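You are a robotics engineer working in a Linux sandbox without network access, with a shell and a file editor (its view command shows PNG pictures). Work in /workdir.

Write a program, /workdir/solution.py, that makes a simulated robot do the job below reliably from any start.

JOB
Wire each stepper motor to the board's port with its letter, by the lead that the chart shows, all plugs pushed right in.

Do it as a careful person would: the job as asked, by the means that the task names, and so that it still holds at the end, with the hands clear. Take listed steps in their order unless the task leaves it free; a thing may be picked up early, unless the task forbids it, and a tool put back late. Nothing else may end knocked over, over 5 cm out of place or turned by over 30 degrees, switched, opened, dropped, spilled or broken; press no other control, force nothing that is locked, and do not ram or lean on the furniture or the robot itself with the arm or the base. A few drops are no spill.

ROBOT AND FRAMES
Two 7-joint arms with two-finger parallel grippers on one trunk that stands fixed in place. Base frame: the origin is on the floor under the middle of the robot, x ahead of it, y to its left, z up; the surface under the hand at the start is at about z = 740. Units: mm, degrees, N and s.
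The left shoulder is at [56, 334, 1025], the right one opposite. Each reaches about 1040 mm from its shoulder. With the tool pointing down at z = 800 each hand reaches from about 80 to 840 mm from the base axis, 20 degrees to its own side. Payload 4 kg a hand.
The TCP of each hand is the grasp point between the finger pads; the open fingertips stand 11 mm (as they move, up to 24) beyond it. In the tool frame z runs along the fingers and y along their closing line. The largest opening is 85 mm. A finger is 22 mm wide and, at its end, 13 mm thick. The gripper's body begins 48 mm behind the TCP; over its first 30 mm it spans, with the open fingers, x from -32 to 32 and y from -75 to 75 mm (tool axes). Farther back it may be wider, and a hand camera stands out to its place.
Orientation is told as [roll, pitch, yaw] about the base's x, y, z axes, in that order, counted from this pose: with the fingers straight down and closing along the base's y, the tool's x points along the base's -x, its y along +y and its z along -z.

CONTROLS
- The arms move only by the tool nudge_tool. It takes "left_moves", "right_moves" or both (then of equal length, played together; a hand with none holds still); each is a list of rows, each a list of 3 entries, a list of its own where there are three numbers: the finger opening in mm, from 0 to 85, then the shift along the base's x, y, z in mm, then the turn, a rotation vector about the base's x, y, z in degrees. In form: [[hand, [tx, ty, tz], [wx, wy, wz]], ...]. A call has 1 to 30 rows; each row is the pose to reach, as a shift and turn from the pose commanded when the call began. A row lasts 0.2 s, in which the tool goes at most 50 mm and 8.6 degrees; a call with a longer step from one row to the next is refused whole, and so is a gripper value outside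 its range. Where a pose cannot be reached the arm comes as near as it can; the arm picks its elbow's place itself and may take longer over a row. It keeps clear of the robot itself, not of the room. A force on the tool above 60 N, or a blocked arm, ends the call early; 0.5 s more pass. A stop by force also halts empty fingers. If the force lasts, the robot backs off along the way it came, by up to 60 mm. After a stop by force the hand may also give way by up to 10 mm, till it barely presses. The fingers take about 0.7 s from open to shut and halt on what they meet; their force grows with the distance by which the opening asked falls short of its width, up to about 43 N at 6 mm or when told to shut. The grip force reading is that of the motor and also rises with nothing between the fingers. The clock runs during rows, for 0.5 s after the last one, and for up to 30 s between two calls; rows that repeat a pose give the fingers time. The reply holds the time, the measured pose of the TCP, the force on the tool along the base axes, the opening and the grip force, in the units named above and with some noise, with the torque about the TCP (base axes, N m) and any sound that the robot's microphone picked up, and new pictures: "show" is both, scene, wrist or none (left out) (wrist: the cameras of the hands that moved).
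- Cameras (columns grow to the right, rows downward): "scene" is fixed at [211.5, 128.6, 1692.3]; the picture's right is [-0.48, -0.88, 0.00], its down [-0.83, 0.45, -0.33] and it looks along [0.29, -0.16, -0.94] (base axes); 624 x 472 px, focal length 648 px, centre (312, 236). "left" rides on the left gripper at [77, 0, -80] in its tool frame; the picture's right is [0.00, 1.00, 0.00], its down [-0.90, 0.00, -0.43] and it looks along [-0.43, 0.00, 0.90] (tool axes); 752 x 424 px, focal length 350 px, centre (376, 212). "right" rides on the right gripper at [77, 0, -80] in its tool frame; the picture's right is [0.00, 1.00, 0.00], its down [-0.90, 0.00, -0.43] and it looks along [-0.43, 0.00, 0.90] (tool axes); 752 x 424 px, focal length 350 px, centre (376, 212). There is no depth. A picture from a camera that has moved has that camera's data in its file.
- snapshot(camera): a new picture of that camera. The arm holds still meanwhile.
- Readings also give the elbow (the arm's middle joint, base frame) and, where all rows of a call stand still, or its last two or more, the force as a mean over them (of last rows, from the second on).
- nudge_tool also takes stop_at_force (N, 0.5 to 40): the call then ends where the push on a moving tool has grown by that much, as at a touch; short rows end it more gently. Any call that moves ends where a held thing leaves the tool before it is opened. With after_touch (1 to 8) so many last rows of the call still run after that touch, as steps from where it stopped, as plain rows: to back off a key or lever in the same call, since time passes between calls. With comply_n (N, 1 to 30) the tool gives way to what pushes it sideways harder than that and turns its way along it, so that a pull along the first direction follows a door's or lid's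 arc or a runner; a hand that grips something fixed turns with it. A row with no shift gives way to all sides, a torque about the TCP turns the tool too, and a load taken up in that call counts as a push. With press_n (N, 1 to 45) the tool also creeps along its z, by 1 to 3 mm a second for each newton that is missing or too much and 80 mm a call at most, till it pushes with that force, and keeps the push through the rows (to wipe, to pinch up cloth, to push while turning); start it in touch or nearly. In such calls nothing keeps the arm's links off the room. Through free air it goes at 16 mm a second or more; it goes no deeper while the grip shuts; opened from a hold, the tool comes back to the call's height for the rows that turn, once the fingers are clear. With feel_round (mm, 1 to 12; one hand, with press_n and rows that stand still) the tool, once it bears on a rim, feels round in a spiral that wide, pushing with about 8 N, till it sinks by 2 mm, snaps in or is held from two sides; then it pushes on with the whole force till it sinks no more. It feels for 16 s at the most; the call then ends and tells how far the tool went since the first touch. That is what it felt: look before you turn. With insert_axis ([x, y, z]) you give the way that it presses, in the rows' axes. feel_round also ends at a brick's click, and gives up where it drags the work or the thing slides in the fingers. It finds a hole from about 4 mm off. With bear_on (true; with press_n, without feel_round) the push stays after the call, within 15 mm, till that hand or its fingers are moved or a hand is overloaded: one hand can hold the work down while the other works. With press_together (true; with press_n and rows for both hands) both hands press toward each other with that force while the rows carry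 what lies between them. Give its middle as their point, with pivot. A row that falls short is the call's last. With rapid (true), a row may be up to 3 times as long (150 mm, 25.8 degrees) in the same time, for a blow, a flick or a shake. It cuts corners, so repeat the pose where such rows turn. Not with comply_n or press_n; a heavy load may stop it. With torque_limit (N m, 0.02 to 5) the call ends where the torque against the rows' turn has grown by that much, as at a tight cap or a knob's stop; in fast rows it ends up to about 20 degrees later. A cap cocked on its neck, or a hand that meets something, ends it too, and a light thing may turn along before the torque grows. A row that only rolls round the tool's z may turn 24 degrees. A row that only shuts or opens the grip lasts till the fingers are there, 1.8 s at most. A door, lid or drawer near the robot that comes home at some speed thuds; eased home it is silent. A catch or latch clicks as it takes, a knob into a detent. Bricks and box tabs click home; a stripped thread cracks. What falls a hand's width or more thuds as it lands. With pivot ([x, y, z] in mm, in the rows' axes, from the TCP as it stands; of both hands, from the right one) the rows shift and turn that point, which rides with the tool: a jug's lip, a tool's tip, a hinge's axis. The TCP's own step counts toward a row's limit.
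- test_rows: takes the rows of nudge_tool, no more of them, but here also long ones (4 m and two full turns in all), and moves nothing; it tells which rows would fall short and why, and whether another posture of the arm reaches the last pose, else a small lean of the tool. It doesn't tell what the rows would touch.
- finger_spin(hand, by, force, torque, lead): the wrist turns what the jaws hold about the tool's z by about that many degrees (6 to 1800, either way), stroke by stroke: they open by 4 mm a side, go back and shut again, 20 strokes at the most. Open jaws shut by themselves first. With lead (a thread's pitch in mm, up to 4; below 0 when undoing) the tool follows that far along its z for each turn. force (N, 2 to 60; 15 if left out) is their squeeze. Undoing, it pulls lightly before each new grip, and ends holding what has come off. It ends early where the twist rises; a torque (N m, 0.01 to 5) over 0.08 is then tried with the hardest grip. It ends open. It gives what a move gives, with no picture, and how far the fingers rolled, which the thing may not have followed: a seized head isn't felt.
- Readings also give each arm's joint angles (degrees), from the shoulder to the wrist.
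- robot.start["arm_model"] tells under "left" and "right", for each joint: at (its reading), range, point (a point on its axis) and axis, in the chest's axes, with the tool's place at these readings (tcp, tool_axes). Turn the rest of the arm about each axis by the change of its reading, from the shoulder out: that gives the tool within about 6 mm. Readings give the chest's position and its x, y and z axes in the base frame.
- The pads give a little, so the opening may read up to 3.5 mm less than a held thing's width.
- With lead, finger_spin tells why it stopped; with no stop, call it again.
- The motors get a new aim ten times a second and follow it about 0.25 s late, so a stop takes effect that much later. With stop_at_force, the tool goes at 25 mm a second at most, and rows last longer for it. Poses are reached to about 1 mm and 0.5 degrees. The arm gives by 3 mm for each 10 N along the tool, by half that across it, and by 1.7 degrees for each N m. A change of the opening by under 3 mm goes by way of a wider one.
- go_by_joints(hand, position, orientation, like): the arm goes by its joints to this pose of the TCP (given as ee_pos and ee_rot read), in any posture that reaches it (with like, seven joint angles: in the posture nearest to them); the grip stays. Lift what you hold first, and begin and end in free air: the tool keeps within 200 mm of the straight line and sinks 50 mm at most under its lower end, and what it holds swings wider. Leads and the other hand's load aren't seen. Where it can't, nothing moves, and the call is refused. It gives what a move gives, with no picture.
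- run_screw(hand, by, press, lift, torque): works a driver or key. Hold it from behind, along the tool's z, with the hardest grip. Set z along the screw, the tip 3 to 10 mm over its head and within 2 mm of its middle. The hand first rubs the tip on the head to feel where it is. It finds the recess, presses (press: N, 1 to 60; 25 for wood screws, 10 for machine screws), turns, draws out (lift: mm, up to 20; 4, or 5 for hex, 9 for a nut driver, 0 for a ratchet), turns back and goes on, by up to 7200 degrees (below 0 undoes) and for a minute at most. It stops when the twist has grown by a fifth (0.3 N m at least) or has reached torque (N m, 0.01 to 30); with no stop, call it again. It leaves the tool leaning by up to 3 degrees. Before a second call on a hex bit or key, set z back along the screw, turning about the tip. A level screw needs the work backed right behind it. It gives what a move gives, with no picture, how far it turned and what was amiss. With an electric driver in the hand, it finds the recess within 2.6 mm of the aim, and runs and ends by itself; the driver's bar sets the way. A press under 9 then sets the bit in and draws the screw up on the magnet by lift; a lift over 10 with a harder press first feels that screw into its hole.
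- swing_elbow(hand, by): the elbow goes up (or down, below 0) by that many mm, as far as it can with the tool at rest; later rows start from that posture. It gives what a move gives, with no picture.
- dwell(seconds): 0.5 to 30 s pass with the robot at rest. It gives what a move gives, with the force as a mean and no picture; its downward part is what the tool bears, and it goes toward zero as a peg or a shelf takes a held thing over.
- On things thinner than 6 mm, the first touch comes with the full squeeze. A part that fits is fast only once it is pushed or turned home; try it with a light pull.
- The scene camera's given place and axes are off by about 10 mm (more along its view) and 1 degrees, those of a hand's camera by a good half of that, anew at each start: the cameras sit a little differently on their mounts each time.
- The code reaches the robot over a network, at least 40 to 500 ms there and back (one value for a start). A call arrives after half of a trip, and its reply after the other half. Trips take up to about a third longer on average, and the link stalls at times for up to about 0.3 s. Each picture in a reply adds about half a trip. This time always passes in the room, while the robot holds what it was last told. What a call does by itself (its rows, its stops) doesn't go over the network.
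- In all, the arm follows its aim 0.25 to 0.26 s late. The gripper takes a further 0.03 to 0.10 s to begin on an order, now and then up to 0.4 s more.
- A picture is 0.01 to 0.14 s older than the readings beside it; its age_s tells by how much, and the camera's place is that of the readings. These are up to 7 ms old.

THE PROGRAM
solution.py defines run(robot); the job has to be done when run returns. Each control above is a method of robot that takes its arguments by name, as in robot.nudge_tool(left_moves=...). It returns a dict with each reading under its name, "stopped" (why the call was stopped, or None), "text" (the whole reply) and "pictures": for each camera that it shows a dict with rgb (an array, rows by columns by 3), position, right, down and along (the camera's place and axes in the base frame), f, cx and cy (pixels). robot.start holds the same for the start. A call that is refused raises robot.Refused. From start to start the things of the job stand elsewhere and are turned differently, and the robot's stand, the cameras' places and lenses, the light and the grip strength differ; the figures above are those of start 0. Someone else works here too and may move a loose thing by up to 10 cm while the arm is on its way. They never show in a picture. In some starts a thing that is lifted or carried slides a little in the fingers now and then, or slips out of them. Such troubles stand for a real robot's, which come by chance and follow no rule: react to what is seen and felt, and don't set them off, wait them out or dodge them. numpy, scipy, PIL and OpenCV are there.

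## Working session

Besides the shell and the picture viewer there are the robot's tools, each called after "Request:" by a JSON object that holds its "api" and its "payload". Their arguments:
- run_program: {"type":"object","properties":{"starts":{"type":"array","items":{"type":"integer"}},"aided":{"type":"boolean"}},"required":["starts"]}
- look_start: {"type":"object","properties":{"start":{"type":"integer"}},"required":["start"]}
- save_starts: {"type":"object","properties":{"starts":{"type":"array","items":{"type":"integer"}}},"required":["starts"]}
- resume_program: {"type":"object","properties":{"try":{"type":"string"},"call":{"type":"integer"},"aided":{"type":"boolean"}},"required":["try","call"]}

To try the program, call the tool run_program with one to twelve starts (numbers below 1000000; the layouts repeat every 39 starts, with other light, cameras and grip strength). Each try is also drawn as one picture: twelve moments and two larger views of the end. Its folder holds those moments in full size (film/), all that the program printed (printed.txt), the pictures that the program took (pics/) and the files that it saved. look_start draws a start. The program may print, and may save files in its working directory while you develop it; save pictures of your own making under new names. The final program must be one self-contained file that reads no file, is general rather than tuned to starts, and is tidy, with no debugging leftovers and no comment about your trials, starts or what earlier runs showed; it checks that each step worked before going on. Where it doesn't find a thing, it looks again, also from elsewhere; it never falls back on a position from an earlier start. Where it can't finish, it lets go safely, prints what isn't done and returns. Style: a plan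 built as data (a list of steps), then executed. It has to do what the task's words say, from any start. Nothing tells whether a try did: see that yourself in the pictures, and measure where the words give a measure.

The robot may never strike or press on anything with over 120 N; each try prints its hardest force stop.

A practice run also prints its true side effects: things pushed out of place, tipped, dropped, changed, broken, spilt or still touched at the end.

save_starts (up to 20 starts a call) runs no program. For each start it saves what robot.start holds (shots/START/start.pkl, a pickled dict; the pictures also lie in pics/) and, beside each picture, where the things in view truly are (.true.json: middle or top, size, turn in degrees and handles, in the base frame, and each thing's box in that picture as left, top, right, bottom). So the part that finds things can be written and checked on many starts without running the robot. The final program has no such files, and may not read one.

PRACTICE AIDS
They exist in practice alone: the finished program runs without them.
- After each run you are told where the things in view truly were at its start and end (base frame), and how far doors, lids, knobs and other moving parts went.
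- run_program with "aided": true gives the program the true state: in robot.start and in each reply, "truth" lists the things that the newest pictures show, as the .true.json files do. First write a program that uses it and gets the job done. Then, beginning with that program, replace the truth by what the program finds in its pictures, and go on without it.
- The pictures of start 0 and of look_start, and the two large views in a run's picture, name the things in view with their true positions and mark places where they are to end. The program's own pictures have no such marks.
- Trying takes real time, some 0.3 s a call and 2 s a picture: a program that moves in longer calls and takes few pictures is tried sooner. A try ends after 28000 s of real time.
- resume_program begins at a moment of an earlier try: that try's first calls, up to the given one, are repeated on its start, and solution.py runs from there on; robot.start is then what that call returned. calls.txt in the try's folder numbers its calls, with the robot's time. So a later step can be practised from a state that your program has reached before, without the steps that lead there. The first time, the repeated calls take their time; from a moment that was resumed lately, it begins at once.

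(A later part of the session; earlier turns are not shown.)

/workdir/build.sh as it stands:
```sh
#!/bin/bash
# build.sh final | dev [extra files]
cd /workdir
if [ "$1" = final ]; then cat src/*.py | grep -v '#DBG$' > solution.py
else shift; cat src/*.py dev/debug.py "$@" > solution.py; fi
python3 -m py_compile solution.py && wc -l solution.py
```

```bash
cd /workdir && cat src/j_plan.py; cat ed.py
```

```text
# ---------------------------------------------------------------- the plan

MOST_PLANS = 60
MOST_FAILURES = 8       # at one socket
MOST_MOVES = 6          # of one plug
MOST_CLEARINGS = 4      # seated plugs that are taken out again to get at another
WORTH_A_MOVE = 2.0      # the trouble that makes it better to lay a plug elsewhere first


@dataclass
class Step:
    action: object
    arguments: tuple = ()


PREPARATION = [Step(park_left_hand), Step(find_rig), Step(measure_rig), Step(read_wiring)]


def open_sockets(job):
    """The sockets that their plug is not right in; once there are none, those where that is in doubt."""
    home = {plug.socket: plug for plug in job.scene.plugs if plug.is_home and job.wiring[plug.socket] == plug.colour}
    return [socket for socket in job.wiring if socket not in home] \
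        or [socket for socket, plug in home.items() if plug.is_doubtful and job.repeats[socket] < 2]


def loop_of(job, colour):
    """The line, seen from above, in which a lead hangs or will hang once wired.  A narrow loop bulges outward."""
    a, b = (SOCKET_X[socket] for socket in job.wiring if job.wiring[socket] == colour)
    if colour in job.scene.wired_colours():
        first, second = sorted(job.scene.of(colour), key=lambda plug: abs(plug.pose.p[0] - a))
        line = np.r_[first.cable, second.cable[::-1]][:, :2]
    else:
        angles, half = np.linspace(0, np.pi, 61), abs(a - b) / 2
        deep = min(137, 205 - half)
        across, out = np.sign((a - b) * np.cos(angles)) * abs(np.cos(angles)) ** 0.8, abs(np.sin(angles)) ** 0.8
        bulge = max(0, deep - half) * out * (0.22 * across + 0.12 * np.sign(a + b))
        line = np.c_[(a + b) / 2 + half * across + bulge, -33 - deep * out]
    return np.r_[[(a, 20), (a, -10)], line, [(b, -10), (b, 20)]]


def loops_without(job, colours, plug):
    return [loop_of(job, colour) for colour in colours if colour != plug.colour]


def loop_room(places, loops):
    """How much room the fingers have beside the loops' strands when they take a plug at these places."""
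    strands = np.concatenate([np.zeros((0, 2))] + loops)
    return (abs(strands - places[..., None, :]) - (13, 27)).max(-1).min(-1, initial=99.0)


def depth_in(places, loop):
    """How far places lie inside a loop; below zero outside it."""
    rays = loop - places[..., None, :]
    winding = wrap(np.diff(np.degrees(np.arctan2(rays[..., 1], rays[..., 0])))).sum(-1)
    return nearest(places, loop) * np.where(abs(winding) > 180, 1, -1)


def hook_trouble(job, socket, places, loops, doubt):
    """How far a plug carried from these places to its socket drags the loops that its cable passes under.

    From inside a loop it stays hooked round the strand that it crosses.  From outside it can go round the loop's tip,
    but that pulls at any other loop that it starts in.
    """
    x, y, side = places[..., 0], places[..., 1], np.sign(job.partner(socket) - socket)
    cost = hooked = detour = 0.0
    for loop in loops:
        middle, half = (loop[0, 0] + loop[-1, 0]) / 2, abs(loop[0, 0] - loop[-1, 0]) / 2
        inside = np.interp(depth_in(places, loop), (-doubt, doubt), (0, 1))
        under = np.interp(y - loop[:, 1].min(), (-15, 70), (0, 1))
        before, past = (1 - inside) * under * (side * (middle - x) > 0), side * (SOCKET_X[socket] - middle)
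        if past > half:
            cost = cost + inside * (0.5 + 80 / half + (past - half) / 20) + before * (0.7 + (past - half) / 100)
            hooked, detour = np.maximum(hooked, inside), np.maximum(detour, before)
        else:
            cost = cost + inside * 0.3 + before * (0.5 + max(0, past + half) / 50)
    return cost + 1.5 * hooked * detour


def first_end_trouble(job, socket, loops, places):
    """How awkward it is to take a socket's plug from these places, once these loops are wired."""
    covered = np.interp(loop_room(places, loops), (-5, 12), (1, 0)) * np.interp(places[..., 1], (-120, -60), (4, 5))
    return covered + hook_trouble(job, socket, places, loops, 8)


def far_end_trouble(job, socket, loops, loose, places):
    """The same for a plug that is first pulled or pushed from these places, as its lead's other plug goes in."""
    caught = np.interp(loop_room(places, loops), (-10, 5), (1, 0))
    places = sprung_out(places, job.partner(socket))
    x, y = places[..., 0], places[..., 1]
    covered = np.interp(loop_room(places, loops), (-15, 20), (1, 0)) * np.interp(y, (-170, -60), (5, 8))
    return caught + covered + hook_trouble(job, socket, places, loops, 15) + 3.0 * ((x > 305) & (y > -150)) \
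        + np.interp(overhang(places), (-30, -10), (0, 8)) + np.interp(nearest(places, loose), (12, 28), (1.0, 0)) \
        + np.interp(y, (-60, -30), (0, 2.5))


def judges_for(job, sockets, later):
    """For the sockets of one lead, wired in this order ahead of the `later` colours: how awkward places are for their plugs."""
    loops = loops_without(job, set(COLOURS) - later, job.plug_for(sockets[0]))
    loose = lead_points([plug for plug in job.scene.plugs if plug.colour in later])
    judges = partial(first_end_trouble, job, sockets[0], loops), partial(far_end_trouble, job, sockets[-1], loops, loose)
    return dict(zip(sockets, judges))


def outlook(job, socket, judge):
    """The trouble if a socket's plug is left where it lies, and the trouble if it is laid in a better place now."""
    plug = job.plug_for(socket)
    costs = judge(np.array([plug.pose.p[:2]] + [(plug.pose.p[0], y) for y in (-100, -135, -170, -210)]))
    getting_out = first_end_trouble(job, socket, loops_without(job, job.scene.wired_colours(), plug), plug.pose.p[:2]) / 3
    movable = plug.socket is None and job.moves[socket] + job.failures[socket] < 3
    return costs[0], costs[1:].min() + WORTH_A_MOVE + getting_out if movable else np.inf


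def trouble(job, sockets, later):
    """How awkward it will be to wire one lead into these sockets, in this order, ahead of the `later` colours."""
    lies_under = sum((job.wiring[sockets[0]], other) in job.scene.crossings for other in later)
    return 4.0 * lies_under + 0.5 * (sockets[-1] in MOTORS) \
        + sum(min(outlook(job, socket, judge)) for socket, judge in judges_for(job, sockets, later).items())


def wiring_order(job, sockets, ready):
    """The sockets, lead by lead, in the order in which wired leads get least in the way of the loose ones."""
    @lru_cache
    def best(colours, first):
        options = []
        for colour in colours:
            later = colours - {colour}
            rest, then = best(later, False) if later else (0.0, ())
            for order in itertools.permutations(s for s in sockets if job.wiring[s] == colour):
                now = 2.0 * (order[0] not in ready) + 5.0 * len(order) + job.failures[order[0]] + job.moves[order[0]] / 2
                options.append((trouble(job, order, later) + first * now + rest, order + then))
        return min(options, default=(0.0, ()))

    trace("order", np.round(best(frozenset(job.wiring[socket] for socket in sockets), True)[0], 1), best(frozenset(job.wiring[socket] for socket in sockets), True)[1], ready)  #DBG
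    return list(best(frozenset(job.wiring[socket] for socket in sockets), True)[1])


def freeing_plan(job, socket, judges, gain=None):
    """The steps, if there are any, that move a socket's plug; with `gain`, only so that the judges see that much of one."""
    arm, scene, plug = job.arm, job.scene, job.plug_for(socket)
    own, other = judges[socket], judges.get(job.partner(socket), lambda places: 0.0)

    def judge(places, end_places):
        cost = own(places) + other(end_places) - other(scene.other_end(plug).pose.p[:2])
        return cost if gain is None else np.where(cost < own(plug.pose.p[:2]) - gain, cost, np.inf)

    ways = [(lay_free, moves_to_free(arm, scene, plug, judge))]
    if gain is None:
        ways.insert((job.moves[socket] + job.failures[socket]) % 3 // 2, (rake_out, rakes(arm, scene, plug)))
    for action, moves in ways:
        if plug.socket is None and job.moves[socket] < MOST_MOVES and (options := best_few(moves)):
            return [Step(action, (socket, options)), Step(survey)]
    return []


def staging_plan(job, judged):
    """The steps, if any, that lay a plug out of the way of trouble before the leads ahead of it are wired."""
    for socket, judges in judged.items():
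        left, moved = outlook(job, socket, judges[socket])
        trace("NOTE stage", socket, round(left, 1), round(moved, 1)) if left > moved else None  #DBG
        if left > moved and (plan := freeing_plan(job, socket, judges, 1.0)):
            return plan
    return []


def plan_from(job, socket, judged):
    """The steps that begin with this socket: a move of its plug, or of one beside it, if that is called for; or the wiring."""
    scene, plug, far_end = job.scene, job.plug_for(socket), job.plug_for(job.partner(socket))
    ready = is_ready(job.arm, scene, plug, socket)
    if not ready or job.failures[socket] > 2 * job.moves[socket] + 2:
        beside = [s for s in judged if s != socket and job.plug_for(s).pose.gap(plug.pose)[0] < 35]
        if plan := next(filter(None, (freeing_plan(job, s, judged[s]) for s in [socket] + beside)), None):
            return plan
    pushed_off = plug.socket is None and far_end.socket is None and overhang(sprung_out(far_end.pose.p[:2], socket)) > -5
    if not ready or (pushed_off and scene.leniency < 2):
        return []
    rest = [(Step(review, (s,)), Step(connect, (s,)), Step(survey)) for s in judged if s != socket]
    return [Step(connect, (socket,)), Step(survey), *itertools.chain(*rest)]


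def with_judges(job, order):
    """The sockets in their order, each with the judges for its lead."""
    leads = [(colour, tuple(sockets)) for colour, sockets in itertools.groupby(order, job.wiring.get)]
    return {socket: judges_for(job, sockets, {colour for colour, _ in leads[k + 1:]})
            for k, (_, sockets) in enumerate(leads) for socket in sockets}


def wiring_plan(job, sockets):
    """The steps that are left for these sockets, from the leads as they lie.

    Plugs that hang over the edge, lie against the rig or where loops will fall are moved first.  After that the plan begins
    with the first socket that can be worked on; other cables are pressed on only to finish a lead or as a last resort.
    """
    arm, scene = job.arm, replace(job.scene, leniency=0)
    plugs = {s: job.plug_for(s) for s in sockets if job.plug_for(s) and job.failures[s] < MOST_FAILURES}
    ready = {s for s, plug in plugs.items() if is_ready(arm, scene, plug, s)}
    order = wiring_order(job, list(plugs), ready)
    judged = with_judges(job, order)
    urgent = [s for s in order if s not in ready and job.moves[s] + job.failures[s] < 2
              and (plugs[s].pose.p[1] > -60 or overhang(plugs[s].pose.p) > 0)
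              and not is_ready(arm, scene.without_loose_leads(job.wiring[s]), plugs[s], s)]
    begun = [s for s in order[:1] if job.partner(s) not in plugs]
    for firsts, leniency in ((urgent, 0), (None, 0), (begun, 0), (begun, 1), (order, 0), (order, 1), (order, 2)):
        job.scene = replace(scene, leniency=leniency)
        plans = [staging_plan(job, judged)] if firsts is None else (plan_from(job, socket, judged) for socket in firsts)
        if plan := next(filter(None, plans), None):
            trace("NOTE lenient", leniency) if leniency else None  #DBG
            return plan
    return []


def clearing_plan(job, sockets):
    """The steps, if any, that take a seated plug out again whose lead hems in the plug for one of these sockets."""
    scene, pairs = job.scene, []
    for socket, other in itertools.product(sockets, scene.plugs):
        plug = job.plug_for(socket)
        if plug and plug.socket is None and other.colour != plug.colour and other.socket not in (None, *job.put_off):
            pairs.append((nearest(np.r_[plug.pose([(20, 0, 0), (0, 0, 0)]), plug.cable[:5]], lead_points([other])).mean(), socket, other))
    for gap, socket, other in sorted(pairs, key=lambda pair: pair[0]):
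        options = best_few(unpluggings(job.arm, scene, other, job.partner(other.socket)))
        if options and gap < 50 and len(job.put_off) < MOST_CLEARINGS:
            return [Step(put_off, (other.socket, socket)), Step(lay_free, (other.socket, options)), Step(survey)]
    return []


def next_plan(job):
    if job.scene is None:
        return [Step(survey)]
    sockets = open_sockets(job)
    due = [socket for socket in sockets if job.put_off.get(socket) not in sockets]
    return wiring_plan(job, due) or clearing_plan(job, due) or (wiring_plan(job, sockets) if due != sockets else [])


def review(job, socket):
    """Makes sure that this socket is still the one to go on with, now that the leads have been seen anew."""
    if [(step.action, step.arguments[0]) for step in next_plan(job)[:1]] != [(connect, socket)]:
        raise Outdated


def execute(job, plan):
    """Carries out the steps in their order, up to the first that fails; whether all worked."""
    for step in plan:
        trace("STEP", step.action.__name__, step.arguments[:1])  #DBG
        try:
            step.action(job, *step.arguments)
        except Outdated:
            return False
        except (Setback, job.arm.robot.Refused) as setback:
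            print(step.action.__name__, *(f"({job.names[socket]})" for socket in step.arguments[:1]), "failed:", setback)
            trace("SETBACK", setback)  #DBG
            job.failures.update(step.arguments[:1])
            recover(job)
            return False
    return True


def report(job):
    if job.scene is None:
        print("Not done: the wiring could not be carried out and checked.")
    elif open_sockets(job):
        print("Not done:", ", ".join(f"the {job.wiring[socket]} plug in {job.names[socket]}" for socket in open_sockets(job)))
    else:
        print("All eight plugs are right in.")


def run(robot):
    sight = Sight()
    job = Job(Arm(robot, "right", sight), Arm(robot, "left", sight), dict(robot.start["pictures"]))
    if any(execute(job, PREPARATION) for _ in range(3)):
        for _ in range(MOST_PLANS):
            plan = next_plan(job)
            if not plan:
                break
            execute(job, plan)
        execute(job, [Step(survey)])
        execute(job, [Step(clear_hand)])
    report(job)
def sub(path, old, new):
    s=open(path).read()
    assert s.count(old)==1,(path,old,s.count(old))
    open(path,'w').write(s.replace(old,new))
def between(path, a, b, new):
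    s=open(path).read(); i=s.index(a); j=s.index(b,i) if b else len(s)
    open(path,'w').write(s[:i]+new+s[j:])
```

```bash
cd /workdir && rm -rf src_e29 && cp -r src src_e29 && ./build.sh final && cp solution.py /tmp/before.py && awk 'length>120 {print FNR": "$0}' solution.py
```

```text
1874 solution.py
205: CAMERA_IN_TOOL = Pose((77, 0, -80), Rotation.from_matrix([[0, -0.902, -0.431], [1, 0, 0], [0, -0.431, 0.902]]).as_matrix())
288:                         (tip - 46, half + 36, 20), (tip - 29, half + 13, 12), (tip - 8, half + 13, 11), (tip, half + 9, 11)])
392:     seen = sum(sample(np.dstack([p.masks[k] for k in ("wood", "orange", "circuit")]), p.project(grid)) for p in pictures)
485:     keep = (half_width > 3.2) & (half_width < 20) & (overhang(places) < 25) & (places[:, 0] < 460) & (places[:, 1] < 110)
491:     parts = ((colour, 1.0, list(itertools.product((-9, -4.5, 0, 4.5, 9), (-4.5, 0, 4.5), (6,))) + [(-7, 0, -3), (7, 0, -3)]),
537:             pose, agreements = fit_pose(pictures, PLUGS[colour], level.nudged((0, 0, 0, roll, 0, 0)), (3, 3, 3, 5, 5, 5))
581:         ahead = last + TRACE_STEP * np.stack([np.cos(yaw) * np.cos(pitch), np.sin(yaw) * np.cos(pitch), np.sin(pitch)], 1)
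649:             total += size * np.array([cv2.matchTemplate(patch, letter_template(c), cv2.TM_CCOEFF_NORMED).max() for c in LETTERS])
773:             [float(self.opening), (R @ (pose.p - start.p)).tolist(), (R @ turn_of(pose.R @ start.R.T)).tolist()] for pose in poses]}
815:                 return self.note(self.robot.go_by_joints(hand=self.hand, position=aim.p.tolist(), orientation=angles.tolist(),
837: FACING_TIP = Pose((38, 0, 0), ((0, 0, -1), (0, 1, 0), (1, 0, 0)))       # a TCP whose fingertips are on a plug's white tip
872:         return {(a, b) for a, b in itertools.permutations(COLOURS, 2) if lies_under(self.pictures, self.of(a), self.of(b))}
930:         if arm.reaches(grasp.pose) and hand_clear(scene, [grasp.pose, grasp.above(0), grasp.above(HOVER)], grasp.opening):
952:         cost = abs(lean - 10) / 12 + abs(roll) / 4 + abs(back - 3.5) / 3 + (24 - opening) / 4 + about / 120 + max(0, 170 - bite) / 40
957:             if fits and (not slide or min(finger_room(pose.shifted(k * entry), opening, bodies) for k in (0, 0.5)) > 0.5):
958:                 grasps.append(Grasp(plug, pose, opening, cost + max(0, 4 - room) + (2 + abs(slide) / 12) * bool(slide), 0.0, entry))
972:             cost = 1.5 + lean / 15 + abs(yaw - 90) / 200 + (18 - opening) / 5 + max(0, 5 - room) / 2 + max(0, line[k, 2] - 9) / 6
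1029:     """Where a plug that is rolled by `twist` in the right hand can be held up to the left, and how that one spins it."""
1031:     for x, z, yaw, pitch, last in itertools.product((0, -50, 50, -100, 100), (100, 130), range(90, 181, 15), (20, 35, 50), (-90, 90)):
1033:         options.append((abs(x) / 40 + z / 30 + yaw / 25 + abs(pitch - 35) / 20 + abs(last - first) / 45, held, (first, last)))
1076:     """For each shift of a held lead: whether the part that goes with the hand, or is pushed ahead, keeps off the limits."""
1106:     costs = min(grasp.distance_to(plug), 200) / 40 + np.linalg.norm(shifts, axis=1) / 80 + np.maximum(0, beyond(held + shifts) - 30) / 3
1110:         costs += np.maximum(0, after - max(before, grasp.distance_to(end) - 85)) / 2 + np.maximum(0, min(before, 110) - after) / 4 \
1151:         if all(arm.reaches(pose) for pose in ends) and hand_clear(scene, in_steps(way[0], ends[1:], 40, 20), grasp.opening):
1170:         if arm.reaches(way[0]) and all(finger_room(pose, 0, lead_points(scene.wired())) > 0 for pose in in_steps(grasp.pose, way, 8)):
1177:     places = np.clip([(SOCKET_X[partner] + side * x, y) for x, y in ((200, -205), (170, -210), (225, -180), (245, -150))], *FREE_AREA)
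1194: RIG_VIEWS = (((0, -115, 250), 140, 0), ((-150, -110, 190), 90, 12), ((-50, -105, 250), 35, 0), ((140, -120, 190), 90, 15))
1228:         fitting = [plug for plug in plugs if plug.socket == socket] or [plug for plug in plugs if plug.socket != partner]
1285:         colours, labels = read_chart(pictures), [read(job.rig_pictures + pictures) for read in (read_motors, read_ports)]
1348:     """Looks, then goes down feeling for anything in the way: to the bench for a cable, to the right height for a plug."""
1352:     ways = [grasp.above(18)], [grasp.above(14), grasp.above(-1.5 if grasp.along else 0)] + [grasp.pose] * any(grasp.entry)
1353:     if all(arm.move(way, step=5, stop_at_force=6) for way in ways) and not grasp.along and arm.pose.gap(grasp.pose)[0] > 1.2:
1386:     """Draws the held plug out of its socket, or from under any cable ahead of the fingers, which it would else take along."""
1404:     pixels = picture.project((job.arm.pose @ job.grip)(list(itertools.product((6, 10, 14, 17, 20, 23), (-4, 0, 4), (7,)))))
1418:     """How far the held plug is rolled from flat in the fingers: by their opening, and by where its y axis should point."""
1509:     """Lines the held plug up by a picture and pushes it in; after a miss it aims a little off, and at last feels round."""
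1700:     """For the sockets of one lead, wired in this order ahead of the `later` colours: how awkward places are for their plugs."""
1703:     judges = partial(first_end_trouble, job, sockets[0], loops), partial(far_end_trouble, job, sockets[-1], loops, loose)
1711:     getting_out = first_end_trouble(job, socket, loops_without(job, job.scene.wired_colours(), plug), plug.pose.p[:2]) / 3
1732:                 now = 2.0 * (order[0] not in ready) + 5.0 * len(order) + job.failures[order[0]] + job.moves[order[0]] / 2
1740:     """The steps, if there are any, that move a socket's plug; with `gain`, only so that the judges see that much of one."""
1767:     """The steps that begin with this socket: a move of its plug, or of one beside it, if that is called for; or the wiring."""
1774:     pushed_off = plug.socket is None and far_end.socket is None and overhang(sprung_out(far_end.pose.p[:2], socket)) > -5
1791:     Plugs that hang over the edge, lie against the rig or where loops will fall are moved first.  After that the plan begins
1817:             pairs.append((nearest(np.r_[plug.pose([(20, 0, 0), (0, 0, 0)]), plug.cable[:5]], lead_points([other])).mean(), socket, other))
1847:             print(step.action.__name__, *(f"({job.names[socket]})" for socket in step.arguments[:1]), "failed:", setback)
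1858:         print("Not done:", ", ".join(f"the {job.wiring[socket]} plug in {job.names[socket]}" for socket in open_sockets(job)))
```

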